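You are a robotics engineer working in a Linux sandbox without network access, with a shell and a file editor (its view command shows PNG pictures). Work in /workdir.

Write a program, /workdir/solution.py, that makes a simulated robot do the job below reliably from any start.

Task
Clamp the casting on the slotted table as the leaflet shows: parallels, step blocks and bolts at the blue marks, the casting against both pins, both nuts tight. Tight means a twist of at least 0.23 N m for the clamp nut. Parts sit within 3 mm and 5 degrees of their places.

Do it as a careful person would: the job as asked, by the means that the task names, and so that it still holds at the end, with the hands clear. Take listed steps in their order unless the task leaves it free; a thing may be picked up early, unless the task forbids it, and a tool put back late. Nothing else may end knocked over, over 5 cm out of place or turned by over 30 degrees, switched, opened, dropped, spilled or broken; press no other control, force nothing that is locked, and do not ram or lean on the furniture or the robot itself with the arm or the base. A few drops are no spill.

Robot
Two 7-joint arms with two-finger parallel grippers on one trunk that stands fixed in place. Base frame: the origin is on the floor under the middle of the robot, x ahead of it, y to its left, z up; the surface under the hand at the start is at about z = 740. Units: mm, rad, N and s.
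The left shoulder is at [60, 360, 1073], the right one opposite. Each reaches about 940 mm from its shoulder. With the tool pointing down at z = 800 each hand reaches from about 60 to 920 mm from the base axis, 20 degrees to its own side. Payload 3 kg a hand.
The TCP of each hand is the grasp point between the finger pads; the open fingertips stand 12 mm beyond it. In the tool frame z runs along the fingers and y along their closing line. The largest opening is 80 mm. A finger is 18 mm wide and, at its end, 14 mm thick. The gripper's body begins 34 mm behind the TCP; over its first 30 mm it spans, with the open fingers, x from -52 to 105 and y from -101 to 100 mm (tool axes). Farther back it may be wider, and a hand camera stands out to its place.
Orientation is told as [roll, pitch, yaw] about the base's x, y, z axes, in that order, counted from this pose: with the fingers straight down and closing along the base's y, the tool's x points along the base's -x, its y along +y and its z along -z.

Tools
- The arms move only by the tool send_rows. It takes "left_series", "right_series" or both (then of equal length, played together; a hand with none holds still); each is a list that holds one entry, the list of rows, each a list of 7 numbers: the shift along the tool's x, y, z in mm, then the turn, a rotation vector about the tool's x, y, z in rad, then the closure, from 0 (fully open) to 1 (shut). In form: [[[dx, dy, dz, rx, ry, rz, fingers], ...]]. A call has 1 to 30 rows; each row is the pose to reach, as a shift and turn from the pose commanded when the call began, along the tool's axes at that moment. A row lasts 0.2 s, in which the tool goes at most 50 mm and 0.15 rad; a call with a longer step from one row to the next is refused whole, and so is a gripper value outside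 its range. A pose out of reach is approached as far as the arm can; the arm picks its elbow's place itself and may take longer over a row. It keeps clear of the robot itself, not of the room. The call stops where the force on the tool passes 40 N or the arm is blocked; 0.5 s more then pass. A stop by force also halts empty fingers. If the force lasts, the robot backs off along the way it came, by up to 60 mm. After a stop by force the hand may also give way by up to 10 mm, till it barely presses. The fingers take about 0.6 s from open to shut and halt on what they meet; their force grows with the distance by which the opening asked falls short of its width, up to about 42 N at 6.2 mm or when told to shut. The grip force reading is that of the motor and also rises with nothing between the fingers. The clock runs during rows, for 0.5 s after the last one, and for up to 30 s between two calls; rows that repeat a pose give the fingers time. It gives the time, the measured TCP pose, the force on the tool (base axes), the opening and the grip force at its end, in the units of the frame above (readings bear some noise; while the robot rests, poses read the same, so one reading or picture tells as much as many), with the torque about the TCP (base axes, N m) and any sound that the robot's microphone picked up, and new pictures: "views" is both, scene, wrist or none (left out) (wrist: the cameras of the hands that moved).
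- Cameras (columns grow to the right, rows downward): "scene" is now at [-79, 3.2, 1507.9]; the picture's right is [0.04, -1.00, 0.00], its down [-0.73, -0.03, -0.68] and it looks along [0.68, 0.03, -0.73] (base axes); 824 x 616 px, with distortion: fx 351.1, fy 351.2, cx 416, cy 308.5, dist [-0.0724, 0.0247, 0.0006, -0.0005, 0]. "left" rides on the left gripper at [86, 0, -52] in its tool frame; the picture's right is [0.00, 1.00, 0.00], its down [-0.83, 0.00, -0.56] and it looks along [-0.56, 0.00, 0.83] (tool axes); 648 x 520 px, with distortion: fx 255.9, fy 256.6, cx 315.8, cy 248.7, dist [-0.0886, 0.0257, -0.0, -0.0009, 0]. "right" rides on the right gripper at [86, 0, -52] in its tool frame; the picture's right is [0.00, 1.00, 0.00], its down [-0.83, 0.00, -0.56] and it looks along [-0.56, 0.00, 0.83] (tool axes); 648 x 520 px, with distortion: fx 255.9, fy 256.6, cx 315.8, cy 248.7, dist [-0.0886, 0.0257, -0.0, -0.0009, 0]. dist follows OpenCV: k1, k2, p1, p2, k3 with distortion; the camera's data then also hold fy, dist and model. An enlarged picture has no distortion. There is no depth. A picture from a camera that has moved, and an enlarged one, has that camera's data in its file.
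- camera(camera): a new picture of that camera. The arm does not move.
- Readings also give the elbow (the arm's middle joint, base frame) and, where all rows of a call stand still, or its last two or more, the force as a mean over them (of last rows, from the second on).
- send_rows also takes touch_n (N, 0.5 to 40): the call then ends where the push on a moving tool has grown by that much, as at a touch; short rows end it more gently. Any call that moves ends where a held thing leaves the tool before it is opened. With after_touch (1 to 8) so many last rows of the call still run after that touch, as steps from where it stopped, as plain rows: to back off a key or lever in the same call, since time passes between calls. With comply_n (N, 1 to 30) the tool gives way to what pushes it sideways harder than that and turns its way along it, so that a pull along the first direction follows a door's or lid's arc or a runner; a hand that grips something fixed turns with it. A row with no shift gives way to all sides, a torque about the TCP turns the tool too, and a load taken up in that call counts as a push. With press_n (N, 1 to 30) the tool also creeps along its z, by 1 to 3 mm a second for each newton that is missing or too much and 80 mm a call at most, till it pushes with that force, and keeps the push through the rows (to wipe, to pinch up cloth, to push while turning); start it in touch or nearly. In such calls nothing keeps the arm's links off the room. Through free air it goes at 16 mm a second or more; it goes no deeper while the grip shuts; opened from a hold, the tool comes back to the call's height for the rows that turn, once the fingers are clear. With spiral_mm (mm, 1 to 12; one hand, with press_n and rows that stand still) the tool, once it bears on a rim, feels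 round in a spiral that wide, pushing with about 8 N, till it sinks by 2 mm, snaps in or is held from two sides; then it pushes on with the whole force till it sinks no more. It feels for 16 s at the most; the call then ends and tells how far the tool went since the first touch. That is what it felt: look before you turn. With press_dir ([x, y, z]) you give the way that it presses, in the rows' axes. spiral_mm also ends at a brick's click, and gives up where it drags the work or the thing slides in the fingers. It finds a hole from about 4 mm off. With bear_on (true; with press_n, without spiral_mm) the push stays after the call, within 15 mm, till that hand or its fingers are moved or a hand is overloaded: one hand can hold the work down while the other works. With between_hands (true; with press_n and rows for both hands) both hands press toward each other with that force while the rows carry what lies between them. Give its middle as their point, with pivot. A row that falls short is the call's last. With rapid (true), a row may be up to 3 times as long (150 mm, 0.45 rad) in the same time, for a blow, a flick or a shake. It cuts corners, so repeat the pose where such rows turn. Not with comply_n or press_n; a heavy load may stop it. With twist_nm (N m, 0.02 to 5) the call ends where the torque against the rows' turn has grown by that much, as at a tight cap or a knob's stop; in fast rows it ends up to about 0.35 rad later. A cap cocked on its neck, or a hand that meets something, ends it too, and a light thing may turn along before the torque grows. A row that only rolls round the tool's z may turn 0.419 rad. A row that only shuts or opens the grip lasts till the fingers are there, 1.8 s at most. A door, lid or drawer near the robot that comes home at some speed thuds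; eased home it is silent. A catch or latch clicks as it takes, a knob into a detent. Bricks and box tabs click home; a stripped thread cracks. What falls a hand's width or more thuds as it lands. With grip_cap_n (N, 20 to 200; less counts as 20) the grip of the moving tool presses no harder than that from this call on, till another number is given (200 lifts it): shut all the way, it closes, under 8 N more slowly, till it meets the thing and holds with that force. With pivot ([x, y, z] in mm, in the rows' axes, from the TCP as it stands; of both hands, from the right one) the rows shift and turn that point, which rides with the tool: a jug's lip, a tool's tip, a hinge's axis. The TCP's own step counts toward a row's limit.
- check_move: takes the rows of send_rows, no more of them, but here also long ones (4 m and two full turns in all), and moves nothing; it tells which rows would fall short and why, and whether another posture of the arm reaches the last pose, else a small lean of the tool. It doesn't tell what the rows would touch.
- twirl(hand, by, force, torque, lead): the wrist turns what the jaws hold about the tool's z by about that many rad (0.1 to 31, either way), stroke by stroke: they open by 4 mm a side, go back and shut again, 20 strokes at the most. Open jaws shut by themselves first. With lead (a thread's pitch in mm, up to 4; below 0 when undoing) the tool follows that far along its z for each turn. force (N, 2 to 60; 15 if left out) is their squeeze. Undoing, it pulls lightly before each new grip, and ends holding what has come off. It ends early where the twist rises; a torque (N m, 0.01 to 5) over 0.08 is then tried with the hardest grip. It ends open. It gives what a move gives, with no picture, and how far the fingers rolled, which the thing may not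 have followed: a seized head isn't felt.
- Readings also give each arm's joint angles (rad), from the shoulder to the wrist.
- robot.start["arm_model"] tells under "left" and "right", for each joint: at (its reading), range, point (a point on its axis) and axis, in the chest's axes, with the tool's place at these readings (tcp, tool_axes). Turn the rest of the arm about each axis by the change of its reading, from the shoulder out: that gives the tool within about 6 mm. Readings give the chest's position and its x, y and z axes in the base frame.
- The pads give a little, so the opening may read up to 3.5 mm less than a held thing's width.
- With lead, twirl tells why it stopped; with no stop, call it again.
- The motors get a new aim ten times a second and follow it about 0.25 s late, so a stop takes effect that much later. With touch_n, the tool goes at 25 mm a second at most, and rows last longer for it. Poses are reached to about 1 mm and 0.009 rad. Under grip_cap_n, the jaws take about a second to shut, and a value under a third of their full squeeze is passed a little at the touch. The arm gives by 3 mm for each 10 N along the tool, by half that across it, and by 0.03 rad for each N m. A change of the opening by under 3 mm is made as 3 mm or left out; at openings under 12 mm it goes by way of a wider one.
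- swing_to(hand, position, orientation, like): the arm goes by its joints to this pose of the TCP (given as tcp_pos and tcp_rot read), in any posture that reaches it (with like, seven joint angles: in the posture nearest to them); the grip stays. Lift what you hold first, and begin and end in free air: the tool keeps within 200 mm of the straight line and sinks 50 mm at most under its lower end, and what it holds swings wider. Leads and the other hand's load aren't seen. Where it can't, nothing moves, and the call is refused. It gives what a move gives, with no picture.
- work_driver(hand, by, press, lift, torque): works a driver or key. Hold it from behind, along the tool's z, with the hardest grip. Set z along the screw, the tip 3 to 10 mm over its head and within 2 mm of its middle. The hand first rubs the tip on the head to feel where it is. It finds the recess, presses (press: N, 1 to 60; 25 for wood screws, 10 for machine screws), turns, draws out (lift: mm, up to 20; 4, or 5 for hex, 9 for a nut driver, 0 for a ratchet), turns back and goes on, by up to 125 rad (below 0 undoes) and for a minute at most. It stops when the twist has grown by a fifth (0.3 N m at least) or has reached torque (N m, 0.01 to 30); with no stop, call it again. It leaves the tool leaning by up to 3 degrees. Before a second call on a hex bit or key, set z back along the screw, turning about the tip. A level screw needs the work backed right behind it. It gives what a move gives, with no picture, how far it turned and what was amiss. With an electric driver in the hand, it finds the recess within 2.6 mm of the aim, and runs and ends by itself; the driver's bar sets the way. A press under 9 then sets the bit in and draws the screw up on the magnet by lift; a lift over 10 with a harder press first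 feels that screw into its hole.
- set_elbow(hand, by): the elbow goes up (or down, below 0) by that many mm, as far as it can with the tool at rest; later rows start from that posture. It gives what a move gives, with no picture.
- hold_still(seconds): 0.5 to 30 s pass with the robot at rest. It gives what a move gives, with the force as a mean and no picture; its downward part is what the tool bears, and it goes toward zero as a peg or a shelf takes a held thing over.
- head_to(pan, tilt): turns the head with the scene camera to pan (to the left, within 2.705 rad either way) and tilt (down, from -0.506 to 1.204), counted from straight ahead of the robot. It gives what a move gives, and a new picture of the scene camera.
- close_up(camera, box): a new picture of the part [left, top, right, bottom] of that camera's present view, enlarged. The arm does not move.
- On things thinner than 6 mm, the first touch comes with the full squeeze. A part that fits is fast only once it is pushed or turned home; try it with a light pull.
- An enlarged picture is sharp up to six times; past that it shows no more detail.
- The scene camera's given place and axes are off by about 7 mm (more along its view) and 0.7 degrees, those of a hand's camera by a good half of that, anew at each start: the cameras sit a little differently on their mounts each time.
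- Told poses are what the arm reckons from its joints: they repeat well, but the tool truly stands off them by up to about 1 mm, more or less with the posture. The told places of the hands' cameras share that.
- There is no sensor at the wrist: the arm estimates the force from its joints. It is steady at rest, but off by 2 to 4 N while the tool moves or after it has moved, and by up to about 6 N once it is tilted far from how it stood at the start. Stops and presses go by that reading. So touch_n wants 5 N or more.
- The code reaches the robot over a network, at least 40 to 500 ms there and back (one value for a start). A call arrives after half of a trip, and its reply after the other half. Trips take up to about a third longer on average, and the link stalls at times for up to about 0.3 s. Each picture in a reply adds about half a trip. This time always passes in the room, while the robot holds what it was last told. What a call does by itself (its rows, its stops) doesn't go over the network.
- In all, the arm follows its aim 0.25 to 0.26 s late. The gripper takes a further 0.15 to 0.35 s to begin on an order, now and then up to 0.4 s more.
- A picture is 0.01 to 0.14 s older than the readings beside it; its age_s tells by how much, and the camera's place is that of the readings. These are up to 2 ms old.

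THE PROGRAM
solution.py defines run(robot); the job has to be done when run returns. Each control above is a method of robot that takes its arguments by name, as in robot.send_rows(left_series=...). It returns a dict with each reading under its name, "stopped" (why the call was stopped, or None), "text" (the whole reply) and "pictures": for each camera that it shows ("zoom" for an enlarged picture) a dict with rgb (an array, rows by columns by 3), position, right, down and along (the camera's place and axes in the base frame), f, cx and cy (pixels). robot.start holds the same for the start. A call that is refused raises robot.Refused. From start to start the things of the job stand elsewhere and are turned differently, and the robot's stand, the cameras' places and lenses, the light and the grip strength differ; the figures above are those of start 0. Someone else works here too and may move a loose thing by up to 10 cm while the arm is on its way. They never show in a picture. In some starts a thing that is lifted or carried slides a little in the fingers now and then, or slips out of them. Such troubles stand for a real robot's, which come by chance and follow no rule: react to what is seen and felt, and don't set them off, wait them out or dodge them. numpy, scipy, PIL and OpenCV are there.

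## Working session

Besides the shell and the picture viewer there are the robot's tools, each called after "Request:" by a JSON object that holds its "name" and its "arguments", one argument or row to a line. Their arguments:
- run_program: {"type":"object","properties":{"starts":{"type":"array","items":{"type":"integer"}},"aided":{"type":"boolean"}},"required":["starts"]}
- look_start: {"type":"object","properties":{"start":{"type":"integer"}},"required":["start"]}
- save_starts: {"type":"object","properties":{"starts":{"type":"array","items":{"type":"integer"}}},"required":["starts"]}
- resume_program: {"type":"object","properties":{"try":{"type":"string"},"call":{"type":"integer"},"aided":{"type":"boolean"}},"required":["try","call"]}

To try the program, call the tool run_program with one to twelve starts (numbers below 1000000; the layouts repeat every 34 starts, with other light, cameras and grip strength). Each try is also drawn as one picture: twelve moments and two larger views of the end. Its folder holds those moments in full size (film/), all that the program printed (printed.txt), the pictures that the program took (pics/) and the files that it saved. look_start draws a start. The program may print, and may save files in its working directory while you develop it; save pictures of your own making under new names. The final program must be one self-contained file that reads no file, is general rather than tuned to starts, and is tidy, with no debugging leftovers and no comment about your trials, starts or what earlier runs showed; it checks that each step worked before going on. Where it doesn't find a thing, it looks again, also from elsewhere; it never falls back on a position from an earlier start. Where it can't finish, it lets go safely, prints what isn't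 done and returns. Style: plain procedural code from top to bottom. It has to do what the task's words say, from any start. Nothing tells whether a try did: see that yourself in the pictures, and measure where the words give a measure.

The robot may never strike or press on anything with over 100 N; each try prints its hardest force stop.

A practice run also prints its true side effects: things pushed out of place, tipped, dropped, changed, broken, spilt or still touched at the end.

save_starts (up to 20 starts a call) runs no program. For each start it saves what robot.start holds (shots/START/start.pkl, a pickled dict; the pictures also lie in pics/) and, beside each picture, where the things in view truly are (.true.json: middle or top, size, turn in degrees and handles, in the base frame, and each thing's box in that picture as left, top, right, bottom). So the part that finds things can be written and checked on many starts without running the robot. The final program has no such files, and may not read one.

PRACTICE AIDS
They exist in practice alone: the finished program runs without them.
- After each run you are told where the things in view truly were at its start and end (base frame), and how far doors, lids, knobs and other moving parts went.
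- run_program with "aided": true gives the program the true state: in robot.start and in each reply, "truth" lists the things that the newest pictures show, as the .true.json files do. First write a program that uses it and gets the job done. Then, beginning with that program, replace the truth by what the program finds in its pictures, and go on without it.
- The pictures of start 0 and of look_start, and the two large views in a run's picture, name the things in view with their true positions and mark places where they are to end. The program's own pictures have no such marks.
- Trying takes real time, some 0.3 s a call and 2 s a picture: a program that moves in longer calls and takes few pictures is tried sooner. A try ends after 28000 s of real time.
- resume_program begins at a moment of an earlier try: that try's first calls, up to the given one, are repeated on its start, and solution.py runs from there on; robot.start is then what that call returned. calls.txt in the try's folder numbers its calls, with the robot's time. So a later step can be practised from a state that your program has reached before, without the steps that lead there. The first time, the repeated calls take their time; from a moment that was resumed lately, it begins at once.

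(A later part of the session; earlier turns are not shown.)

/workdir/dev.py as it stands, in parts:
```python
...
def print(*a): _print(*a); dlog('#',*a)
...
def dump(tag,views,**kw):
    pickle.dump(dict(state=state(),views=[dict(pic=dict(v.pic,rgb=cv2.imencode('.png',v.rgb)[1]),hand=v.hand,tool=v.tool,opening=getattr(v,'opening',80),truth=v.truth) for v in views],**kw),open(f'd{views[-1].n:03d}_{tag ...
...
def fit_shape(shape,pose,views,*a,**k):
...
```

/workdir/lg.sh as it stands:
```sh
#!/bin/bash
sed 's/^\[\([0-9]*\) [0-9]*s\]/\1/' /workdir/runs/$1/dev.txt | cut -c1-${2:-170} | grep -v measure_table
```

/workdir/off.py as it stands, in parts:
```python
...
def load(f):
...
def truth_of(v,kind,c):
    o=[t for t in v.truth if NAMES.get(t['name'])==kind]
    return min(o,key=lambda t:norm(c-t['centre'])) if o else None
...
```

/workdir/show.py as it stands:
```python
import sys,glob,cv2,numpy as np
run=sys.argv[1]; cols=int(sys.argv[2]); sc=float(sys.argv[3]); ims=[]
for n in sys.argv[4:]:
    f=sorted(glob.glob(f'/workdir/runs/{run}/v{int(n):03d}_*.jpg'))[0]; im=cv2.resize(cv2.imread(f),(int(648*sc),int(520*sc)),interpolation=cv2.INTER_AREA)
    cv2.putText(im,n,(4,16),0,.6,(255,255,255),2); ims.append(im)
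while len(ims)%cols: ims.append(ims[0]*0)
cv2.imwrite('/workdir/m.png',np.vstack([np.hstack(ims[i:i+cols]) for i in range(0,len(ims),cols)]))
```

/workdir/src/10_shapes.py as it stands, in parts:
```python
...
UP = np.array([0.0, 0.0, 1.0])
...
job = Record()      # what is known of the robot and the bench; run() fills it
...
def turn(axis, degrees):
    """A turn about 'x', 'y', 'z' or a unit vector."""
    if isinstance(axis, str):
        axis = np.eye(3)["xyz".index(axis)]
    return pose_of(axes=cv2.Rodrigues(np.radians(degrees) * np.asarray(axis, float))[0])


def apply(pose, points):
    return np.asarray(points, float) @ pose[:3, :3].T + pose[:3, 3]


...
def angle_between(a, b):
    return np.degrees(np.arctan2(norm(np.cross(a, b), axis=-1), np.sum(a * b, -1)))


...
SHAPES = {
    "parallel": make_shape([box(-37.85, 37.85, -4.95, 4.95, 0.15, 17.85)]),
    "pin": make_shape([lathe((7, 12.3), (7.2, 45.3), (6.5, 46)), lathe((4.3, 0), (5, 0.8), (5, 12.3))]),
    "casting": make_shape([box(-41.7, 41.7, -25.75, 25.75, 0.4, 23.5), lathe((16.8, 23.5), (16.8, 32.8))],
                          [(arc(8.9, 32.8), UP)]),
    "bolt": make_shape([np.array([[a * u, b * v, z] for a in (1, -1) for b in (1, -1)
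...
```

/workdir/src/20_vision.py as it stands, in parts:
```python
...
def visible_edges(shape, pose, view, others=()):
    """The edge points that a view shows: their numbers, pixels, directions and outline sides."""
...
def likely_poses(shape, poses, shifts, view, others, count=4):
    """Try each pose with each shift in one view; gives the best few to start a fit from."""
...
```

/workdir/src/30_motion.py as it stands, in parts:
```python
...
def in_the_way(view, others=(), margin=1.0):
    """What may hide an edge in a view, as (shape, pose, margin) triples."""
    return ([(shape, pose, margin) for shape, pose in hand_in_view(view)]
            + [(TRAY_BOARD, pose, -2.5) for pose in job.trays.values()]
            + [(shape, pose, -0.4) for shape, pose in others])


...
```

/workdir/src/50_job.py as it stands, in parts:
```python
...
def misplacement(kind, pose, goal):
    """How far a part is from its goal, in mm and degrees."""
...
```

```bash
cd /workdir && ./lg.sh 021_start12 150 | grep -v "stroke\|pick_up\|  hold\|^[0-9]* plan" | head -190
```

```text
28 leaflet (array([194.,  30., -32.]), np.float64(-13.0), np.float64(-23.425131988796238))
28 == survey [ 677.6 -312.7  742. ] 0
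34 stock v11 9.3s block0.88 washer0.87 parallel0.83 parallel0.81 strap0.71 bolt0.69 nut0.65 
34 == survey [677.6 287.3 742. ] 0
42 stock v13 6.3s washer0.89 pin0.84 casting0.84 strap0.82 block0.71 nut0.68 bolt0.62 
42 ==== STEP back parallel
50 stock v15 0.9s parallel0.85 parallel0.61 | parallel err [-0.3 -0.  -0. ] tilt 0.0/0 dyaw 0.4
69   lower 0.2
72   sits v19 back parallel True 0.85 [0.  0.9 0.1] 0.2 true [-0.4  0.7  0. ] 1 tilt 0
72 ==== STEP front parallel
80 stock v20 0.4s parallel0.82 strap0.75 | parallel err [ 0.2 -0.8 -0. ] tilt 0.0/0 dyaw 0.3
89 !!!! FAULT 12,front parallel,lift
92 # Mishap: the parallel slipped out.
93 == survey [ 681.9 -223.7  740. ]
99 stock v23 2.2s block0.83 washer0.86 strap0.75 bolt0.72 nut0.64 block0.71 parallel0.75 
99 == inspect
105   sits v25 back parallel True 0.78 [ 0.4  1.2 -0.1] 0.3 true [-0.4  0.7  0. ] 1 tilt 0
105 stock v25 0.2s block0.83 
105   on table pin 2s None
105 ==== STEP front parallel
113 stock v27 0.4s strap0.84 parallel0.89 | parallel err [ 0.5 -0.3 -0. ] tilt 0.0/0 dyaw 0.5
132   lower 0.1
135   sits v31 front parallel True 0.91 [0.8 0.1 0.1] 0.3 true [-0.   0.2  0. ] 1 tilt 0
135 ==== STEP right pin
143 stock v32 0.9s pin0.81 casting0.70 strap0.74 | pin err [-0.1 -0.5  0.1] tilt 0.0/0 dyaw -14.6
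162   lower 0.1
165   sits v36 right pin True 0.80 [ 0.4  0.2 -0. ] 0.0 true [-0.3  0.8  0. ] 29 tilt 0
165 ==== STEP left pin
167 == survey [677.5 287.4 742. ] 0
173 stock v37 1.6s washer0.88 casting0.85 strap0.82 block0.70 nut0.68 bolt0.65 
173 == survey [592.5 -12.6 742. ] 0
179 stock v39 0.6s block0.82 washer0.74 strap0.84 bolt0.72 nut0.86 washer0.78 block0.81 nut0.85 
179 == survey [ 677.5 -312.6  742. ] 0
187 stock v41 1.0s block0.88 washer0.87 strap0.72 bolt0.68 nut0.72 
187 == inspect
193   sits v43 back parallel True 0.81 [ 0.5  1.3 -0.1] 0.4 true [-0.4  0.7  0. ] 1 tilt 0
193   sits v43 right pin True 0.78 [0.3 0.3 0.1] 0.0 true [-0.3  0.8  0. ] 29 tilt 0
193   sits v43 front parallel True 0.78 [0.6 0.3 0. ] 0.5 true [-0.   0.2  0. ] 1 tilt 0
193 stock v43 0.2s block0.88 
193   on table pin 2s None
193 == survey [807.4 -12.4 742. ] 0
199 stock v45 2.0s block0.62 washer0.72 casting0.85 strap0.82 block0.65 nut0.85 
199 == survey [677.4 537.6 742. ] 0
207 stock v47 0.6s washer0.72 casting0.78 strap0.77 block0.65 bolt0.65 
207 == survey [ 677.4 -562.4  742. ] 0
215 stock v49 2.9s block0.62 washer0.80 strap0.79 bolt0.68 nut0.72 bolt0.51 
215 == survey [477.4 237.6 742. ] 0
223 stock v51 1.7s washer0.82 casting0.82 strap0.83 block0.80 nut0.81 bolt0.67 
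223 == survey [ 477.4 -262.4  742. ] 0
231 stock v53 3.3s block0.66 washer0.81 strap0.73 bolt0.71 nut0.78 nut0.81 pin0.68 
237 stock v55 0.4s strap0.73 bolt0.71 pin0.76 | pin err [-0.3 -0.4  0.1] tilt 0.0/0 dyaw 15.0
246 STOP send_rows stopped in row 9 (right hand): the held thing left the tool; the commanded pose is now the measured one
246 # Mishap: the pin slipped out.
247 == survey [ 450.  -400.7  740. ]
253 stock v58 3.4s washer0.79 strap0.80 bolt0.66 nut0.80 pin0.64 
253 == inspect
259   sits v60 back parallel True 0.78 [ 0.3  1.  -0.1] 0.2 true [-0.4  0.7  0. ] 1 tilt 0
259   sits v60 right pin True 0.74 [0.4 0.3 0. ] 0.0 true [-0.3  0.8  0. ] 29 tilt 0
259   sits v60 front parallel True 0.76 [ 1.   0.3 -0.1] 0.2 true [-0.   0.2  0. ] 1 tilt 0
259 stock v60 0.2s block0.66 
259 ==== STEP left pin
267 stock v62 1.5s pin0.69 | pin err [0.  0.5 0.3] tilt 90.0/90 dyaw -0.1
276 STOP send_rows stopped in row 7 (right hand): the held thing left the tool; the commanded pose is now the measured one
276 # Mishap: the pin slipped out.
277 == survey [ 469.9 -443.3  740. ]
283 stock v65 4.0s block0.48 washer0.80 strap0.77 bolt0.69 nut0.86 pin0.71 
283 == inspect
289   sits v67 back parallel True 0.82 [ 0.3  1.1 -0.1] 0.3 true [-0.4  0.7  0. ] 1 tilt 0
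289   sits v67 right pin True 0.77 [0.2 0.4 0.1] 0.0 true [-0.3  0.8  0. ] 29 tilt 0
289   sits v67 front parallel True 0.78 [0.5 0.2 0.1] 0.5 true [-0.   0.2  0. ] 1 tilt 0
289 stock v67 0.2s block0.48 
289   on table block 10s None
289 ==== STEP left pin
297 stock v69 3.6s pin0.71 | pin err [-0.  -0.3  0.3] tilt 90.0/90 dyaw -0.2
301 # Mishap: the pin is not where it was.
302 == survey [ 472.7 -442.8  740. ]
308 stock v72 2.3s block0.59 washer0.80 strap0.75 bolt0.69 nut0.86 pin0.56 
308 == inspect
314   sits v74 back parallel True 0.76 [ 0.3  1.2 -0.1] 0.6 true [-0.4  0.7  0. ] 1 tilt 0
314   sits v74 right pin True 0.76 [0.4 0.3 0. ] 0.1 true [-0.3  0.8  0. ] 29 tilt 0
314   sits v74 front parallel True 0.76 [ 0.6  0.3 -0. ] 0.3 true [-0.   0.2  0. ] 1 tilt 0
314 stock v74 0.2s block0.59 
314 ==== STEP left pin
322 stock v76 1.4s pin0.80 bolt0.40 | pin err [0.  0.4 0.3] tilt 90.0/90 dyaw 0.2
343   lower 6.0
343 # Mishap: the pin does not go into its hole.
349   lower 159.9
351 == survey [729.3   2.2 740. ]
357 stock v80 0.7s block0.44 washer0.78 casting0.82 strap0.83 block0.64 nut0.85 bolt0.67 
357 == inspect
363   sits v82 back parallel True 0.82 [ 0.3  1.2 -0.1] 0.3 true [-0.4  0.7  0. ] 1 tilt 0
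363   sits v82 right pin True 0.77 [0.2 0.4 0.1] 0.0 true [-0.3  0.8  0. ] 29 tilt 0
363   sits v82 front parallel True 0.79 [0.5 0.4 0. ] 0.3 true [-0.   0.2  0. ] 1 tilt 0
363 stock v82 0.2s block0.44 
363   on table block 8s None
363 ==== STEP left pin
371 stock v84 0.5s pin0.82 | pin err [ 0.4 -0.3  0.3] tilt 90.0/90 dyaw 0.6
388   lower 0.4
390 ==== STEP left pin
398 stock v88 0.5s pin0.86 | pin err [0.6 0.  0.3] tilt 90.1/90 dyaw -0.2
419   lower 8.6
419 # Mishap: the pin does not go into its hole.
425   lower 161.8
427 == survey [737.1  10.8 740. ]
433 stock v92 0.9s block0.78 washer0.80 strap0.75 nut0.86 washer0.78 block0.85 pin0.86 
433 == inspect
439   sits v94 back parallel True 0.86 [-0.   1.1  0.1] 0.1 true [-0.4  0.7  0. ] 1 tilt 0
439   sits v94 right pin True 0.80 [ 0.1 -0.   0.1] 0.0 true [-0.3  0.8  0. ] 29 tilt 0
439   sits v94 front parallel True 0.83 [0.4 0.3 0.1] 0.1 true [-0.   0.2  0. ] 1 tilt 0
439 stock v94 0.2s block0.77 washer0.80 strap0.75 bolt0.69 nut0.86 
439 ==== STEP left pin
447 stock v96 0.5s washer0.78 nut0.85 pin0.90 | pin err [-0.4  0.5  0.1] tilt 0.0/0 dyaw -44.8
466   lower 0.4
469   sits v100 left pin True 0.81 [ 0.6  0.1 -0. ] 0.0 true [-0.7  0.8  0. ] -15 tilt 0
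469 ==== STEP casting
477 stock v101 0.6s casting0.82 | casting err [ 0.3  0.  -0.2] tilt 11.8/12 dyaw 0.1
487 !!!! FAULT 12,casting,carry
490 # Mishap: the casting slipped out.
491 == survey [693.  -12.7 740. ]
497 stock v104 0.9s block0.80 washer0.68 strap0.75 bolt0.69 nut0.86 washer0.77 block0.79 casting0.82 
497 == inspect
503   sits v106 back parallel True 0.86 [-0.   1.   0.1] 0.1 true [-0.4  0.7  0. ] 1 tilt 0
503   sits v106 right pin True 0.81 [ 0.3 -0.1  0. ] 0.0 true [-0.3  0.8  0. ] 29 tilt 0
503   sits v106 front parallel True 0.83 [0.4 0.3 0.1] 0.1 true [-0.   0.2  0. ] 1 tilt 0
503   sits v106 left pin True 0.82 [0.5 0.1 0. ] 0.0 true [-0.7  0.8  0. ] -15 tilt 0
503 stock v106 0.3s block0.79 washer0.68 strap0.75 bolt0.69 nut0.86 
503 ==== STEP casting
511 stock v108 0.9s washer0.77 block0.84 casting0.80 | casting err [ 0.3 -0.4  0.3] tilt 0.0/0 dyaw 0.5
529   lower 0.2
535   sits v112 casting True 0.81 [ 1.2  0.5 -0. ] 0.4 true [ 0.9  0.4 -0.6] 0 tilt 0
535 ==== STEP left bolt
543 stock v113 1.2s washer0.74 strap0.78 block0.84 bolt0.76 | bolt err [ 0.2  0.2 -0.5] tilt 0.0/0 dyaw -2.6
552 STOP send_rows stopped in row 9 (left hand): the held thing left the tool; the commanded pose is now the measured one
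552 # Mishap: the bolt slipped out.
553 == survey [555.1 300.  740. ]
559 stock v116 1.1s washer0.85 strap0.81 block0.69 nut0.76 bolt0.67 
559 == inspect
565   sits v118 casting True 0.86 [ 1.4  0.5 -0.3] 0.1 true [ 0.9  0.4 -0.6] 0 tilt 0
565 stock v118 0.2s block0.78 washer0.68 strap0.75 bolt0.69 nut0.86 
565 ==== STEP left bolt
573 stock v120 1.0s washer0.74 strap0.79 block0.69 bolt0.78 | bolt err [-0.3 -0.4 -0.5] tilt 0.0/0 dyaw -0.9
589   lower 0.2
600   sits v124 left bolt True 0.85 [0.3 0.3 0. ] 0.1 true [-0.9  0.9  0.5] 2 tilt 0
600 ==== STEP right bolt
608 stock v125 0.6s washer0.71 strap0.71 bolt0.68 nut0.77 | bolt err [ 0.4  0.  -0.5] tilt 0.0/0 dyaw 4.6
626   lower 0.5
637   sits v129 right bolt True 0.80 [-0.5  0.2  0. ] 0.2 true [-0.9  0.5  0.5] -4 tilt 0
637 ==== STEP right step block
645 stock v130 0.5s block0.70 | block err [ 0.4 -0.3  0. ] tilt 90.0/90 dyaw 36.2
663   lower 0.6
665 ==== STEP right step block
673 stock v134 0.8s block0.90 | block err [ 0.8 -0.4  0. ] tilt 90.0/90 dyaw 7.8
692   lower 0.7
694 ==== STEP right step block
702 stock v138 0.5s block0.89 | block err [ 0.6 -0.5  0. ] tilt 0.0/0 dyaw 0.1
724   lower 0.3
727   sits v142 right step block True 0.95 [ 0.8  1.1 -0.1] 0.1 true [0.5 1.9 0. ] 1 tilt 0
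727 ==== STEP left step block
735 stock v143 0.5s block0.81 | block err [ 0.5 -0.6  0. ] tilt 0.0/0 dyaw 0.0
753   lower -0.3
756   sits v147 left step block True 0.88 [ 0.1  0.1 -0. ] 0.8 true [-1.5  0.1  0. ] 0 tilt 0
756 ==== STEP left strap
764 stock v148 0.7s washer0.70 strap0.88 | strap err [-0.2 -0.2  0.5] tilt 0.0/0 dyaw 0.1
776   over_bolt v151 bolt 0.80 err [-0.5 -1.2  0.1] tilt 0.3/0 dyaw -0.6
783   lower -0.4
786   sits v152 left strap True 0.85 [-0.5 -0.  -0.1] 0.3 true [-1.  -0.5 -0.5] 0 tilt 0
786 ==== STEP right strap
794 stock v153 0.7s washer0.69 strap0.76 | strap err [ 0.4 -0.   0.5] tilt 0.0/0 dyaw 0.6
804 !!!! FAULT 12,right strap,carry
807 # Mishap: the strap slipped out.
808 == survey [683.1 -36.7 740. ]
814 stock v156 1.1s washer0.70 washer0.79 nut0.81 strap0.81 
814 == inspect
820   sits v158 right step block True 0.89 [ 0.9  1.7 -0.1] 0.1 true [0.5 1.9 0. ] 1 tilt 0
820   sits v158 right bolt True 0.75 [-0.2  0.1 -0. ] 0.1 true [-0.9  0.5  0.5] -4 tilt 0
820   sits v158 left strap True 0.82 [-0.5 -0.4  0. ] 0.2 true [-1.  -0.5 -0.5] 0 tilt 0
820   sits v158 left step block True 0.78 [ 0.7  0.  -0.1] 0.3 true [-1.5  0.1  0. ] 0 tilt 0
820   sits v158 casting True 0.84 [ 1.   0.9 -0. ] 0.2 true [ 0.5  1.3 -0.6] 0 tilt 0
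820 stock v158 0.2s  
820 ==== STEP right strap
828 stock v160 0.7s washer0.70 nut0.77 strap0.86 | strap err [0.  0.  0.5] tilt 0.0/0 dyaw -0.1
840   over_bolt v163 bolt 0.77 err [ 0.3 -0.4 -0.1] tilt 0.3/0 dyaw 3.2
846   lower -3.6
849   sits v164 right strap True 0.82 [-0.5 -1.8 -0.2] 0.5 true [-1.  -2.6 -0.5] 0 tilt 0
849 ==== STEP right washer
857 stock v165 0.4s washer0.67 | washer err [-0.2  0.5  0.6] tilt 0.0/0 dyaw 16.0
869   over_bolt v168 bolt 0.51 err [ 0.  -0.4  0.2] tilt 0.2/0 dyaw 3.2
878   sits v169 right washer True 0.75 [-0.5 -0.3  0. ] 0.1 true [-0.5 -0.4 -0.5] 15 tilt 0
878 ==== STEP left washer
886 stock v170 0.4s washer0.81 | washer err [ 0.5 -0.2  0.6] tilt 0.0/0 dyaw -2.0
```

```bash
cd /workdir && ./lg.sh 021_start12 170 | awk '($1>=320 && $1<=350) || ($1>=395 && $1<=426) || ($1>=826)' | grep -v "stroke 170 twist 0.27 False" | head -90; sed -n '336,346p;412,421p;840,850p' runs/021_start12/calls.txt | cut -c1-220
```

```text
322 stock v76 1.4s pin0.80 bolt0.40 | pin err [0.  0.4 0.3] tilt 90.0/90 dyaw 0.2
323 plan pin 1.1s right cost 22.6 w 14 open 26 at [-0.   9.3 45.7] lean 50/40
326   pick_up v78 pin 0.86 err [-0.2 -0.2  0.4] tilt 89.9/90 dyaw 0.1
334   hold v79 0.5s 0.73 moved [-1.6 -0.7  2.8] [  0. -10.  -0.] err [ 0.7 -0.4  0.9] tilt 9.7/2 dyaw -9.6
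343   lower 6.0
343 # Mishap: the pin does not go into its hole.
349   lower 159.9
398 stock v88 0.5s pin0.86 | pin err [0.6 0.  0.3] tilt 90.1/90 dyaw -0.2
401 plan pin 3.3s left cost 35.8 w 14 open 26 at [ 0.9 11.3 45.2] lean 35/55
404   pick_up v90 pin 0.85 err [ 0.6 -0.5  0.6] tilt 89.9/90 dyaw 0.3
412   hold v91 0.5s 0.88 moved [-0.8  0.2  3.3] [0.  5.7 0. ] err [-0.5 -3.4 -1.9] tilt 5.7/0 dyaw -45.0
419   lower 8.6
419 # Mishap: the pin does not go into its hole.
425   lower 161.8
828 stock v160 0.7s washer0.70 nut0.77 strap0.86 | strap err [0.  0.  0.5] tilt 0.0/0 dyaw -0.1
829 plan strap 1.0s right cost 12.6 w 26 open 38 at [ 6.7  0.  17.4] lean 25/25
832   pick_up v162 strap 0.88 err [-0.6 -0.2  0.8] tilt 0.1/0 dyaw -0.2
840   hold v163 0.7s 0.83 moved [ 2.3 -0.7  6.4] [-0.1  9.8  0.1] err [ 1.1  0.9 -6.4] tilt 9.7/0 dyaw 0.7
840   over_bolt v163 bolt 0.77 err [ 0.3 -0.4 -0.1] tilt 0.3/0 dyaw 3.2
846   lower -3.6
849   sits v164 right strap True 0.82 [-0.5 -1.8 -0.2] 0.5 true [-1.  -2.6 -0.5] 0 tilt 0
849 ==== STEP right washer
857 stock v165 0.4s washer0.67 | washer err [-0.2  0.5  0.6] tilt 0.0/0 dyaw 16.0
858 plan washer 0.7s right cost 8.1 w 25 open 37 at [ 0.   0.  11.5] lean 0/0
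861   pick_up v167 washer 0.82 err [0.2 0.2 1.1] tilt 0.8/0 dyaw 15.9
869   hold v168 0.5s 0.74 moved [-0.5 -0.8 -0.2] [ 0.  -0.8 -0. ] err [ 1.2  0.4 -0.3] tilt 1.3/0 dyaw 15.3
869   over_bolt v168 bolt 0.51 err [ 0.  -0.4  0.2] tilt 0.2/0 dyaw 3.2
878   sits v169 right washer True 0.75 [-0.5 -0.3  0. ] 0.1 true [-0.5 -0.4 -0.5] 15 tilt 0
878 ==== STEP left washer
886 stock v170 0.4s washer0.81 | washer err [ 0.5 -0.2  0.6] tilt 0.0/0 dyaw -2.0
887 plan washer 0.7s left cost 8.6 w 25 open 37 at [ 0.   0.  12.5] lean 0/0
890   pick_up v172 washer 0.76 err [ 0.4 -0.3  1. ] tilt 0.6/0 dyaw -2.0
898   hold v173 0.5s 0.77 moved [ 0.9  0.  -0.8] [ 0.1 -0.2  0. ] err [-0.7 -0.8  0.5] tilt 0.3/0 dyaw -1.6
898   over_bolt v173 bolt 0.71 err [-0.1 -0.9 -0.2] tilt 0.2/0 dyaw -0.6
907   sits v174 left washer True 0.81 [0.7 0.3 0.1] 0.1 true [-0.4  0.  -0.5] 17 tilt 0
907 ==== STEP right nut
915 stock v175 0.4s nut0.77 | nut err [ 0.2 -0.2  0. ] tilt 0.0/0 dyaw 30.1
916 plan nut 0.6s right cost 4.4 w 28 open 40 at [ 0.   0.  15.3] lean 0/0
919   pick_up v177 nut 0.84 err [ 0.4 -0.7  0.1] tilt 0.7/0 dyaw 30.1
924 !!!! FAULT 12,right nut,lift
927 # Mishap: the nut slipped out.
928 == survey [ 570.3 -229.   740. ]
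934 stock v178 0.4s nut0.81 nut0.62 
934 == inspect
940   sits v180 right step block True 0.80 [ 0.8  1.8 -0.1] 0.9 true [1.4 2.3 0. ] 1 tilt 0
940   sits v180 right washer True 0.62 [-0.3 -0.5  0.1] 0.1 true [-0.5 -0.4 -0.5] 15 tilt 0
940   sits v180 left washer True 0.59 [0.6 0.2 0. ] 0.1 true [-0.4  0.  -0.5] 17 tilt 0
940   sits v180 left strap True 0.78 [-0.3 -0.7 -0. ] 0.2 true [-1.  -0.5 -0.5] 1 tilt 0
940   sits v180 left step block True 0.75 [ 0.7 -0.7 -0.1] 0.1 true [-1.5  0.1  0. ] 0 tilt 0
940   sits v180 casting True 0.83 [ 1.   0.5 -0.1] 0.2 true [ 0.5  1.3 -0.6] 0 tilt 0
940   sits v180 right strap False 0.80 [-0.6 -2.7 -0. ] 0.4 true [-1.  -2.6 -0.5] 0 tilt 0
946   sits v182 right strap True 0.79 [-0.7 -2.6 -0. ] 0.3 true [-1.  -2.6 -0.5] 0 tilt 0
946 stock v180 0.2s  
946 ==== STEP right nut
954 stock v184 0.5s nut0.80 | nut err [ 0.5 -0.1  0. ] tilt 0.0/0 dyaw 29.7
955 plan nut 0.6s right cost 4.4 w 28 open 40 at [ 0.   0.  15.3] lean 0/0
958   pick_up v186 nut 0.84 err [ 0.7 -0.2  0.2] tilt 0.7/0 dyaw 29.7
966   hold v187 0.6s 0.79 moved [-1.2 -0.5  1.3] [-0.  -0.1 -0. ] err [ 1.3  0.2 -0.8] tilt 0.5/0 dyaw 29.4
966   over_bolt v187 bolt 0.65 err [ 0.1 -0.1 -0.1] tilt 0.1/0 dyaw 3.2
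972   lower -1.7
1009 STOP send_rows stopped in row 12 (right hand): the torque grew by the amount asked; the commanded pose is now the measured one
1012   stroke 170 twist 0.27 True rolled 153 tq -0.12 (27.3, 27.7) off [-0.  -0.3 -0.1] bolt[  0.6 -60.2  25. ]-2 strap[ -1.  -71.8  48. ]-1 nut[  0.6 -60.2  71. ]-176
1020   stroke 45 twist 0.27 False rolled 45 tq 0.16 (27.4, 28.2) off [-0.7  0.1  0. ] bolt[  0.6 -60.2  25. ]-6 strap[ -0.1 -71.4  48. ]-1 nut[  0.6 -60.2  71. ]139
1055 STOP send_rows stopped in row 9 (right hand): the torque grew by the amount asked; the commanded pose is now the measured one
1058   stroke 170 twist 0.27 True rolled 108 tq 0.04 (26.7, 28.0) off [-0.1  1.  -0.5] bolt[  0.2 -59.3  26. ]-6 strap[ -0.1 -71.4  48. ]-2 nut[  0.2 -59.3  68. ]-94
1062 STOP send_rows stopped in row 25 (right hand): the torque grew by the amount asked; the commanded pose is now the measured one
1065   stroke 45 twist 0.27 True rolled 34 tq 0.04 (26.7, 28.8) off [ 1.1 -0.2  0.1] bolt[  0.6 -60.2  26. ]-6 strap[ -0.1 -71.4  48. ]-2 nut[  0.2 -59.3  68. ]-109
1069 STOP send_rows stopped in row 5 (right hand): the torque grew by the amount asked; the commanded pose is now the measured one
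1072   stroke 45 twist 0.27 True rolled 5 tq -0.12 (26.7, 27.6) off [0.2 0.7 0.3] bolt[  0.6 -60.2  26. ]-6 strap[ -1.  -71.8  48. ]-2 nut[  0.2 -59.3  68. ]-110
1075 STOP send_rows stopped in row 3 (right hand): the torque grew by the amount asked; the commanded pose is now the measured one
1078 STOP send_rows stopped in row 3 (right hand): the torque grew by the amount asked; the commanded pose is now the measured one
1081 STOP send_rows stopped in row 9 (right hand): the torque grew by the amount asked; the commanded pose is now the measured one
1094 STOP send_rows stopped in row 29 (right hand): the torque grew by the amount asked; the commanded pose is now the measured one
1097   PROFILE free 0.1/1.5:2 0.1/15:22 0.15/1.5:12 0.15/15:- 0.2/1.5:- 0.2/15:- 0.25/1.5:41 0.25/15:-
1120   PROFILE False 0.11 0.02 0.07 -0.01 0.08 0.04 -0.01 0.18 0.08 0.05 0.07 0.15 0.02 0.13 0.02 0.06 -0.02 0.21 after 0.2
1141   TEXT time: 1938.3 | left_tcp_pos: [530.2, 520.1, 1089.9] | left_tcp_rot: [-0.002, -0.002, -0.004] | left_wrist_force: [1.4, 0.4, -0.5] | left_mean force: [1.39, 0.
1143   PROFILE True 0.13 0.19 0.38 0.29 0.25 0.09 0.20 0.07 0.05 0.12 0.01 -0.11 -0.07 -0.09 0.08 0.25 0.17 0.20 after 0.0
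1145 STOP twirl the twist at the wrist rose to the torque asked for
1145   PROFILE twirl 0.3 time: 1956.1 | left_tcp_pos: [529.9, 519.9, 1090.1] | left_tcp_rot: [-0.002, -0.002, -0.004] | left_wrist_force: [0.9, 0.6, -1.4] | left_mean for
1148   PROFILE twirl 0.4 time: 1966.7 | left_tcp_pos: [529.9, 519.9, 1090.1] | left_tcp_rot: [-0.002, -0.002, -0.004] | left_wrist_force: [0.9, 0.4, -1.3] | left_mean for
1152   sits v188 right nut True 0.85 [-0.   0.2 -0. ] 0.1 true [ 0.4 -0.  -0. ] -25 tilt 0
1152 ==== STEP left nut
1160 stock v189 0.7s nut0.86 | nut err [ 0.6 -0.   0. ] tilt 0.0/0 dyaw -11.5
1161 plan nut 0.8s left cost 4.5 w 28 open 40 at [ 0.   0.  15.3] lean 0/0
1164   pick_up v191 nut 0.85 err [ 0.6 -0.3  0.2] tilt 0.4/0 dyaw -11.5
1172   hold v192 0.8s 0.81 moved [-0.1 -0.  -0. ] [-0.  -0.6 -0. ] err [-0.  -0.2  0.3] tilt 0.6/0 dyaw -11.5
1172   over_bolt v192 bolt 0.67 err [-0.2  0.1 -0.6] tilt 0.2/0 dyaw -0.5
1178   lower -0.6
1220 STOP send_rows stopped in row 2 (left hand): the torque grew by the amount asked; the commanded pose is now the measured one
1223   stroke 170 twist 0.27 True rolled 8 tq -0.24 (27.4, 28.3) off [ 0.4  0.7 -0.2] bolt[-0.4 60.3 25. ]4 strap[-0.4 68.  49. ]-1 nut[-0.4 60.3 71. ]-94
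336 572.7 s send_rows
337 573.5 s send_rows
338 574.2 s send_rows
339 577.5 s send_rows
340 580.0 s send_rows
341 597.1 s send_rows
342 599.0 s send_rows
343 600.8 s send_rows
344 603.6 s send_rows
345 603.7 s check_move
346 605.9 s send_rows
412 730.2 s close_up
413 731.7 s send_rows
414 732.5 s send_rows
415 733.2 s send_rows
416 734.0 s send_rows
417 737.6 s send_rows
418 739.3 s send_rows
419 740.7 s send_rows
420 743.5 s send_rows
421 743.6 s check_move
840 1456.4 s close_up
841 1459.0 s send_rows
842 1459.8 s send_rows
843 1460.6 s send_rows
844 1461.3 s send_rows
845 1464.9 s send_rows
846 1470.9 s send_rows
847 1472.5 s send_rows
848 1475.0 s send_rows
849 1475.1 s close_up
850 1479.8 s send_rows
```

```bash
cd /workdir && python3 show.py 021_start12 3 0.75 78 79 90 91 163 164
```

```text
(no output)
```

View /workdir/m.png

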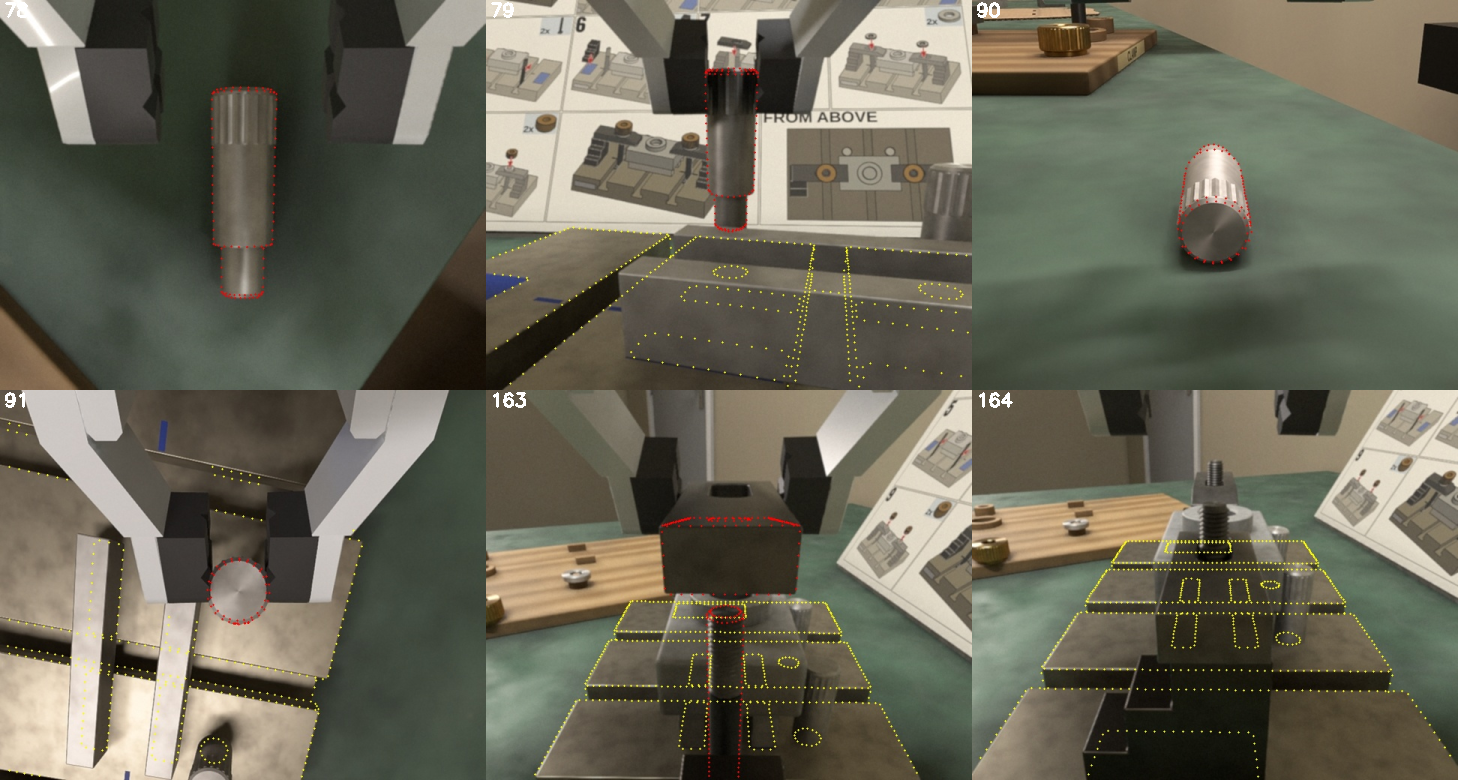

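```bash
cd /workdir && ls runs; for r in runs/01[89]_* runs/02*; do echo -n "$r $(ls $r/d*_hold.pkl 2>/dev/null | wc -l); "; done; echo; grep -h "  hold " runs/01[5-9]_*/dev.txt runs/02*/dev.txt | python3 -c "
import sys,re
n=0
for l in sys.stdin:
    n+=1
    m=re.search(r'moved \[(.*?)\] \[(.*?)\]',l)
    a=[float(x) for x in m.group(1).split()]; b=[float(x) for x in m.group(2).split()]
    if max(map(abs,a))>2.2 or max(map(abs,b))>3: print(l.strip()[:150])
print(n)
"; cat t13.py
```

```text
001_start0
003_start0
004_start0
005_start14
005_start15
005_start5
005_start8
006_start0
007_start0
008_start0
009_start0
010_start0
011_start0
012_start0
013_start0
014_start0
015_start0
015_start14
015_start5
016_start14
016_start15
016_start5
016_start8
017_start14
017_start15
017_start5
017_start8
018_start0
018_start14
018_start9
019_start12
019_start16
019_start6
019_start9
020_start9
021_start12
021_start16
021_start6
021_start9
runs/018_start0 17; runs/018_start14 18; runs/018_start9 16; runs/019_start12 17; runs/019_start16 16; runs/019_start6 15; runs/019_start9 7; runs/020_start9 0; runs/021_start12 20; runs/021_start16 15; runs/021_start6 8; runs/021_start9 16; 
[431 565s]   hold v83 0.2s 0.77 moved [ 0.2 -0.2  0.6] [-0.   3.2 -0. ] err [ 0.1 -0.4  0.5] tilt 3.1/3 dyaw 37.9
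[311 355s]   hold v62 0.3s 0.93 moved [-1.5 -0.4 -0.9] [-0.1  4.  -0.2] err [-0.  -1.2 -0.8] tilt 3.7/3 dyaw 0.4
[483 847s]   hold v92 0.3s 0.76 moved [-2.2 -0.8  2.3] [ 0.   0.2 -0. ] err [ 1.6  0.3 -1. ] tilt 90.0/91 dyaw 5.5
[444 525s]   hold v82 0.3s 0.56 moved [-9.1  0.2  0.7] [0.1 0.1 0.2] err [ 3.1  7.3 -4.6] tilt 0.2/2 dyaw -0.2
[113 151s]   hold v28 0.2s 0.82 moved [-0.6  0.4  2.3] [ 0.1  0.7 -0. ] err [1.8 0.5 0.5] tilt 0.5/0 dyaw -8.4
[449 525s]   hold v96 0.3s 0.91 moved [12.3  0.6 11.9] [-0.   0.9  0.3] err [0.7 0.2 0.1] tilt 1.1/0 dyaw -0.1
[242 352s]   hold v49 0.9s 0.87 moved [ 0.8 -0.   6.4] [-0.  -0.1 -0. ] err [-0.1 -0.1  1.1] tilt 0.1/0 dyaw -0.1
[116 146s]   hold v27 0.9s 0.94 moved [0.3 0.1 0.9] [-0.4  6.7  0.3] err [-0.1  0.1 -1. ] tilt 174.5/168 dyaw -0.5
[207 296s]   hold v43 0.8s 0.83 moved [ 1.8 -0.1 13.6] [ 0.2 18.2  0. ] err [ 0.3 -2.5 -1. ] tilt 18.1/15 dyaw 0.5
[365 543s]   hold v69 0.8s 0.86 moved [-0.9  0.3  3.3] [ 0.1 -2.9  0.2] err [-0.4 -1.2 -0.3] tilt 2.9/2 dyaw -0.1
[394 588s]   hold v74 0.9s 0.88 moved [-1.2  0.3  3.1] [ 0.  -2.5  0. ] err [-0.6  0.4 -0.7] tilt 2.6/2 dyaw 0.1
[334 398s]   hold v74 0.8s 0.79 moved [-2.5 -0.4  0.7] [-0.2  0.4  0. ] err [ 1.8  2.1 -1.6] tilt 0.6/0 dyaw 2.2
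[376 448s]   hold v80 0.9s 0.93 moved [-0.3 -0.2 16.4] [-0.1 -0.7  0. ] err [-0.4  1.2 -0.1] tilt 89.2/90 dyaw 20.2
[91 121s]   hold v23 0.7s 0.86 moved [-5.   0.9  2. ] [ -0.3 -16.5   0.2] err [ 4.2 -0.4  1.5] tilt 163.7/180 dyaw 0.3
[356 472s]   hold v69 0.8s 0.92 moved [-1.4 -0.1  4.6] [0.1 0.5 0.1] err [-0.4 -1.3 -0.1] tilt 0.5/1 dyaw -0.3
[334 370s]   hold v79 0.5s 0.73 moved [-1.6 -0.7  2.8] [  0. -10.  -0.] err [ 0.7 -0.4  0.9] tilt 9.7/2 dyaw -9.6
[412 488s]   hold v91 0.5s 0.88 moved [-0.8  0.2  3.3] [0.  5.7 0. ] err [-0.5 -3.4 -1.9] tilt 5.7/0 dyaw -45.0
[840 998s]   hold v163 0.7s 0.83 moved [ 2.3 -0.7  6.4] [-0.1  9.8  0.1] err [ 1.1  0.9 -6.4] tilt 9.7/0 dyaw 0.7
[92 110s]   hold v23 0.7s 0.92 moved [-0.1 -0.2  0.6] [ -0. -10.   0.] err [-0.6 -0.4 -0.3] tilt 170.0/177 dyaw 0.5
[661 824s]   hold v124 0.5s 0.83 moved [-1.6 -0.9  3.1] [-0.   0.2 -0. ] err [ 1.6 -0.1 -0.8] tilt 0.2/1 dyaw -22.9
286
from off import *
ims=[]
for a in sys.argv[1:]:
    r,n=a.split(':'); d,V=load(glob.glob(f'runs/{r}/d{int(n):03d}_stock.pkl')[0]); p=job.parts[d['focus']] if d['focus'] is not None else None
    take_stock(V,p)
    if p: print(a,p.kind,p.grade,'likeness',likeness(p.kind,p.pose,V,table_and_parts(p)))
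    ims+=[draw(v,[(SHAPES[q.kind],q.pose) for q in ([p] if p else job.parts)]) for v in V]+[draw(v,[],True) for v in V]
sheet(ims,4,.6)
```

```bash
cd /workdir && rm -f probe gaps faults.txt; ls runs/*/d*_hold.pkl | wc -l; cat > t20.py <<'E'
from off import *
import json
out=[]
for f in sorted(glob.glob('runs/*/d*_hold.pkl')):
    try: d,V=load(f)
    except Exception as e: continue
    view=V[0]; kind=job.held.kind; shape=SHAPES[kind]; axes=view.tool[:3,:3]
    nominal=view.tool@job.hold
    t=truth_of(view,kind,apply(nominal,shape.centre))
    if not t or norm(apply(nominal,shape.centre)-t['centre'])>22: continue
    tilted=[view.tool@turn('y',tilt)@job.hold for tilt in np.arange(-30,30.1,2)]
    slides=np.mgrid[-12:12.1:0.8,-0.8:0.9:0.8,-8:18.1:0.8].reshape(3,-1).T@axes.T
    fingers=in_the_way(view,margin=0.3)
    starts=[nominal]+likely_poses(shape,[nominal],slides,view,fingers,2)+likely_poses(shape,tilted,slides,view,fingers,8)
    rows=[]
    for i,start in enumerate(starts):
        for reaches in ((1.2,1,0.7,0.5),(3,2,1.2,0.7,0.5)):
            pose,share=fit_shape(shape,start,[view],reaches,(0.7,0.5,0.7,0.5,1.5,0.5),axes,lambda _:fingers)
            seen,_,_,_,outline=visible_edges(shape,pose,view,fingers)
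            total=(shape.lengths[seen]*np.where(outline,1,.5)).sum()
            c=apply(pose,shape.centre)
            tilt=angle_between(pose[:3,2],UP)
            rows.append(dict(i=i,share=share,total=total,mis=misplacement(kind,pose,nominal),d=(c-apply(nominal,shape.centre)),err=c-t['centre'],terr=min(abs(tilt-t['tilt']),abs(180-tilt-t['tilt']) if kind in('parallel','washer') else 999)))
    out.append(dict(f=f,kind=kind,rows=rows,nerr=apply(nominal,shape.centre)-t['centre']))
pickle.dump(out,open('t20.pkl','wb')); print(len(out))
E
time python3 t20.py
```

```text
303
302
real	4m52.640s
user	4m30.835s
sys	0m7.290s
```

```bash
cd /workdir && cat > t21.py <<'E'
import pickle,numpy as np
from numpy.linalg import norm
np.set_printoptions(precision=1,suppress=True,linewidth=170)
O=pickle.load(open('t20.pkl','rb'))
def ev(name,key,show=False,filt=lambda r:True):
    bad=[];es=[]
    for o in O:
        R=[r for r in o['rows'] if filt(r)]; top=max(r['total'] for r in R); o['top']=top
        r=max(R,key=lambda r:key(r,o)); e=norm(r['err']); es.append((e,r['terr']))
        if e>2.8 or r['terr']>3.5: bad.append(f"   {o['f'][5:-9]} {o['kind']} err {r['err']} terr {r['terr']:.1f} share {r['share']:.2f} mis {np.array(r['mis'])} nominal {o['nerr']}")
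    es=np.array(es); print(name,len(bad),es.mean(0).round(3).tolist(),np.sqrt((es**2).mean(0)).round(3).tolist())
    if show: print('\n'.join(bad))
if __name__=='__main__':
    ev('old',lambda r,o:r['share']-np.minimum(r['mis'],4)@[.008,.005],True,lambda r:r['i'] not in(1,2))
    ev('old+flat',lambda r,o:r['share']-np.minimum(r['mis'],4)@[.008,.005],True)
    for base in (0.35,0.5):
      for a,b,cap in ((.008,.005,4),(.008,.01,6),(.01,.015,6),(.008,.01,10),(.012,.02,5)):
        ev(f'len {base} {a} {b} {cap}',lambda r,o:(r['share']-base)*r['total']/o['rows'][0]['total']-np.minimum(r['mis'],(4,cap))@[a,b])
    for a,b,cap in ((.008,.01,6),(.01,.015,6),(.008,.01,10),(.012,.02,5)):
        ev(f'share {a} {b} {cap}',lambda r,o:r['share']-np.minimum(r['mis'],(4,cap))@[a,b])
E
python3 t21.py
```

```text
old 9 [1.23, 0.828] [1.469, 2.085]
   015_start5/d052 bolt err [ 2.6  0.3 -1.7] terr 1.8 share 0.81 mis [3.8 2. ] nominal [-0.2 -0.5  0.7]
   017_start15/d038 casting err [ 9.  -4.2 -1.8] terr 24.5 share 0.92 mis [0.6 0.2] nominal [ 8.9 -4.8 -2. ]
   018_start14/d027 parallel err [-0.1  0.1 -1. ] terr 6.5 share 0.94 mis [1.  6.7] nominal [-0.3  1.  -0.6]
   019_start12/d074 bolt err [ 1.8  2.1 -1.6] terr 0.6 share 0.79 mis [2.6 0.4] nominal [-0.1  0.4 -1. ]
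   019_start16/d023 parallel err [ 4.2 -0.4  1.5] terr 16.3 share 0.86 mis [ 5.5 16.5] nominal [-0.7 -0.3 -1. ]
   021_start12/d079 pin err [ 0.7 -0.4  0.9] terr 7.7 share 0.73 mis [ 3.3 10. ] nominal [-2.1  0.7  2.1]
   021_start12/d091 pin err [-0.5 -3.4 -1.9] terr 5.7 share 0.88 mis [3.4 5.7] nominal [ 0.2 -1.2  0.6]
   021_start12/d163 strap err [ 1.1  0.9 -6.4] terr 9.7 share 0.83 mis [6.8 9.8] nominal [0.1 0.6 0.4]
   021_start16/d023 parallel err [-0.6 -0.4 -0.3] terr 7.0 share 0.92 mis [ 0.6 10. ] nominal [-1.1 -0.1  0.1]
old+flat 8 [1.233, 0.81] [1.472, 2.039]
   015_start5/d052 bolt err [ 2.6  0.3 -1.7] terr 1.8 share 0.81 mis [3.8 2. ] nominal [-0.2 -0.5  0.7]
   017_start15/d038 casting err [ 9.  -4.2 -1.8] terr 24.5 share 0.92 mis [0.6 0.2] nominal [ 8.9 -4.8 -2. ]
   018_start14/d027 parallel err [-0.1  0.1 -1. ] terr 6.5 share 0.94 mis [1.  6.7] nominal [-0.3  1.  -0.6]
   019_start12/d074 bolt err [ 1.8  2.1 -1.6] terr 0.6 share 0.79 mis [2.6 0.4] nominal [-0.1  0.4 -1. ]
   019_start16/d023 parallel err [ 4.2 -0.4  1.5] terr 16.3 share 0.86 mis [ 5.5 16.5] nominal [-0.7 -0.3 -1. ]
   021_start12/d091 pin err [-0.5 -3.4 -1.9] terr 5.7 share 0.88 mis [3.4 5.7] nominal [ 0.2 -1.2  0.6]
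   021_start12/d163 strap err [ 1.1  0.9 -6.4] terr 9.7 share 0.83 mis [6.8 9.8] nominal [0.1 0.6 0.4]
   021_start16/d023 parallel err [-0.6 -0.4 -0.3] terr 7.0 share 0.92 mis [ 0.6 10. ] nominal [-1.1 -0.1  0.1]
len 0.35 0.008 0.005 4 12 [1.312, 0.939] [1.663, 2.685]
len 0.35 0.008 0.01 6 11 [1.311, 0.902] [1.661, 2.638]
len 0.35 0.01 0.015 6 7 [1.26, 0.801] [1.561, 2.384]
len 0.35 0.008 0.01 10 8 [1.272, 0.807] [1.576, 2.389]
len 0.35 0.012 0.02 5 6 [1.255, 0.765] [1.55, 2.29]
len 0.5 0.008 0.005 4 10 [1.31, 0.92] [1.66, 2.654]
len 0.5 0.008 0.01 6 9 [1.297, 0.896] [1.633, 2.63]
len 0.5 0.01 0.015 6 5 [1.218, 0.684] [1.422, 1.661]
len 0.5 0.008 0.01 10 5 [1.227, 0.69] [1.433, 1.668]
len 0.5 0.012 0.02 5 5 [1.222, 0.689] [1.425, 1.663]
share 0.008 0.01 6 5 [1.211, 0.742] [1.417, 1.909]
share 0.01 0.015 6 4 [1.197, 0.671] [1.404, 1.631]
share 0.008 0.01 10 3 [1.202, 0.677] [1.397, 1.621]
share 0.012 0.02 5 3 [1.176, 0.656] [1.365, 1.62]
```

```bash
cd /workdir && cat > t22.py <<'E'
from t21 import *
ev('share .012 .02 5',lambda r,o:r['share']-np.minimum(r['mis'],(4,5))@[.012,.02],True)
for a,b,cap in ((.015,.02,5),(.02,.02,5),(.015,.03,4),(.012,.015,8),(.02,.015,8),(.02,.03,5),(.03,.03,5)):
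    ev(f'share {a} {b} {cap}',lambda r,o:r['share']-np.minimum(r['mis'],(4,cap))@[a,b])
    ev(f'mix   {a} {b} {cap}',lambda r,o:r['share']+0.1*np.log(r['total']/o['rows'][0]['total']+1e-3)-np.minimum(r['mis'],(4,cap))@[a,b])
# real slides: margin
for o in O:
    if norm(o['nerr'])>3:
        R=o['rows']; good=[r for r in R if norm(r['err'])<2.8 and r['terr']<3.5]; bad=[r for r in R if norm(r['err'])>=2.8 or r['terr']>=3.5]
        g=max(good,key=lambda r:r['share']) if good else None; b=max(bad,key=lambda r:r['share']-np.minimum(r['mis'],(4,5))@[.012,.02]) if bad else None
        print(o['f'][5:-9],o['kind'],o['nerr'],g and (round(g['share'],2),np.array(g['mis'])),b and (round(b['share'],2),np.array(b['mis'])))
E
python3 t22.py
```

```text
share .012 .02 5 3 [1.176, 0.656] [1.365, 1.62]
   017_start15/d038 casting err [ 9.1 -4.2 -1.8] terr 24.4 share 0.92 mis [0.6 0.2] nominal [ 8.9 -4.8 -2. ]
   019_start12/d074 bolt err [ 1.8  2.1 -1.6] terr 0.6 share 0.79 mis [2.6 0.4] nominal [-0.1  0.4 -1. ]
   021_start16/d023 parallel err [-0.6 -0.4 -0.3] terr 7.0 share 0.92 mis [ 0.6 10. ] nominal [-1.1 -0.1  0.1]
share 0.015 0.02 5 3 [1.171, 0.657] [1.361, 1.621]
mix   0.015 0.02 5 3 [1.192, 0.645] [1.398, 1.577]
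share 0.02 0.02 5 3 [1.153, 0.658] [1.345, 1.62]
mix   0.02 0.02 5 3 [1.177, 0.636] [1.385, 1.573]
share 0.015 0.03 4 3 [1.173, 0.65] [1.361, 1.619]
mix   0.015 0.03 4 3 [1.188, 0.654] [1.382, 1.604]
share 0.012 0.015 8 3 [1.192, 0.657] [1.401, 1.585]
mix   0.012 0.015 8 3 [1.198, 0.645] [1.402, 1.577]
share 0.02 0.015 8 2 [1.157, 0.637] [1.346, 1.574]
mix   0.02 0.015 8 3 [1.175, 0.651] [1.369, 1.605]
share 0.02 0.03 5 2 [1.162, 0.636] [1.354, 1.572]
mix   0.02 0.03 5 3 [1.183, 0.642] [1.392, 1.577]
share 0.03 0.03 5 1 [1.135, 0.637] [1.324, 1.57]
mix   0.03 0.03 5 1 [1.142, 0.635] [1.329, 1.569]
017_start14/d082 strap [-0.4 -1.  -3.1] (np.float64(0.83), array([3.6, 1.8])) (np.float64(0.71), array([3.5, 0.4]))
017_start15/d038 casting [ 8.9 -4.8 -2. ] None (np.float64(0.92), array([0.6, 0.2]))
017_start8/d096 block [ 4.6 -2.6 16.6] (np.float64(0.92), array([17.6,  2.6])) (np.float64(0.91), array([18. ,  3.8]))
018_start0/d049 bolt [0.6 0.3 7.5] (np.float64(0.87), array([6.5, 0.1])) (np.float64(0.81), array([6.5, 3.5]))
018_start9/d043 bolt [ 0.5 -4.3 12.6] (np.float64(0.83), array([13.7, 18.2])) (np.float64(0.81), array([14.3, 20.3]))
018_start9/d069 strap [-0.7 -0.9  3.1] (np.float64(0.86), array([3.4, 2.9])) (np.float64(0.73), array([7.7, 1.2]))
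019_start12/d080 block [-0.4  0.8 16.3] (np.float64(0.93), array([16.4,  0.7])) (np.float64(0.55), array([17.7,  4.2]))
019_start16/d069 block [0.1 0.1 4.5] (np.float64(0.92), array([4.8, 0.6])) (np.float64(0.82), array([5.2, 5.2]))
021_start12/d079 pin [-2.1  0.7  2.1] (np.float64(0.71), array([1.9, 0.2])) (np.float64(0.73), array([ 3.3, 10. ]))
```

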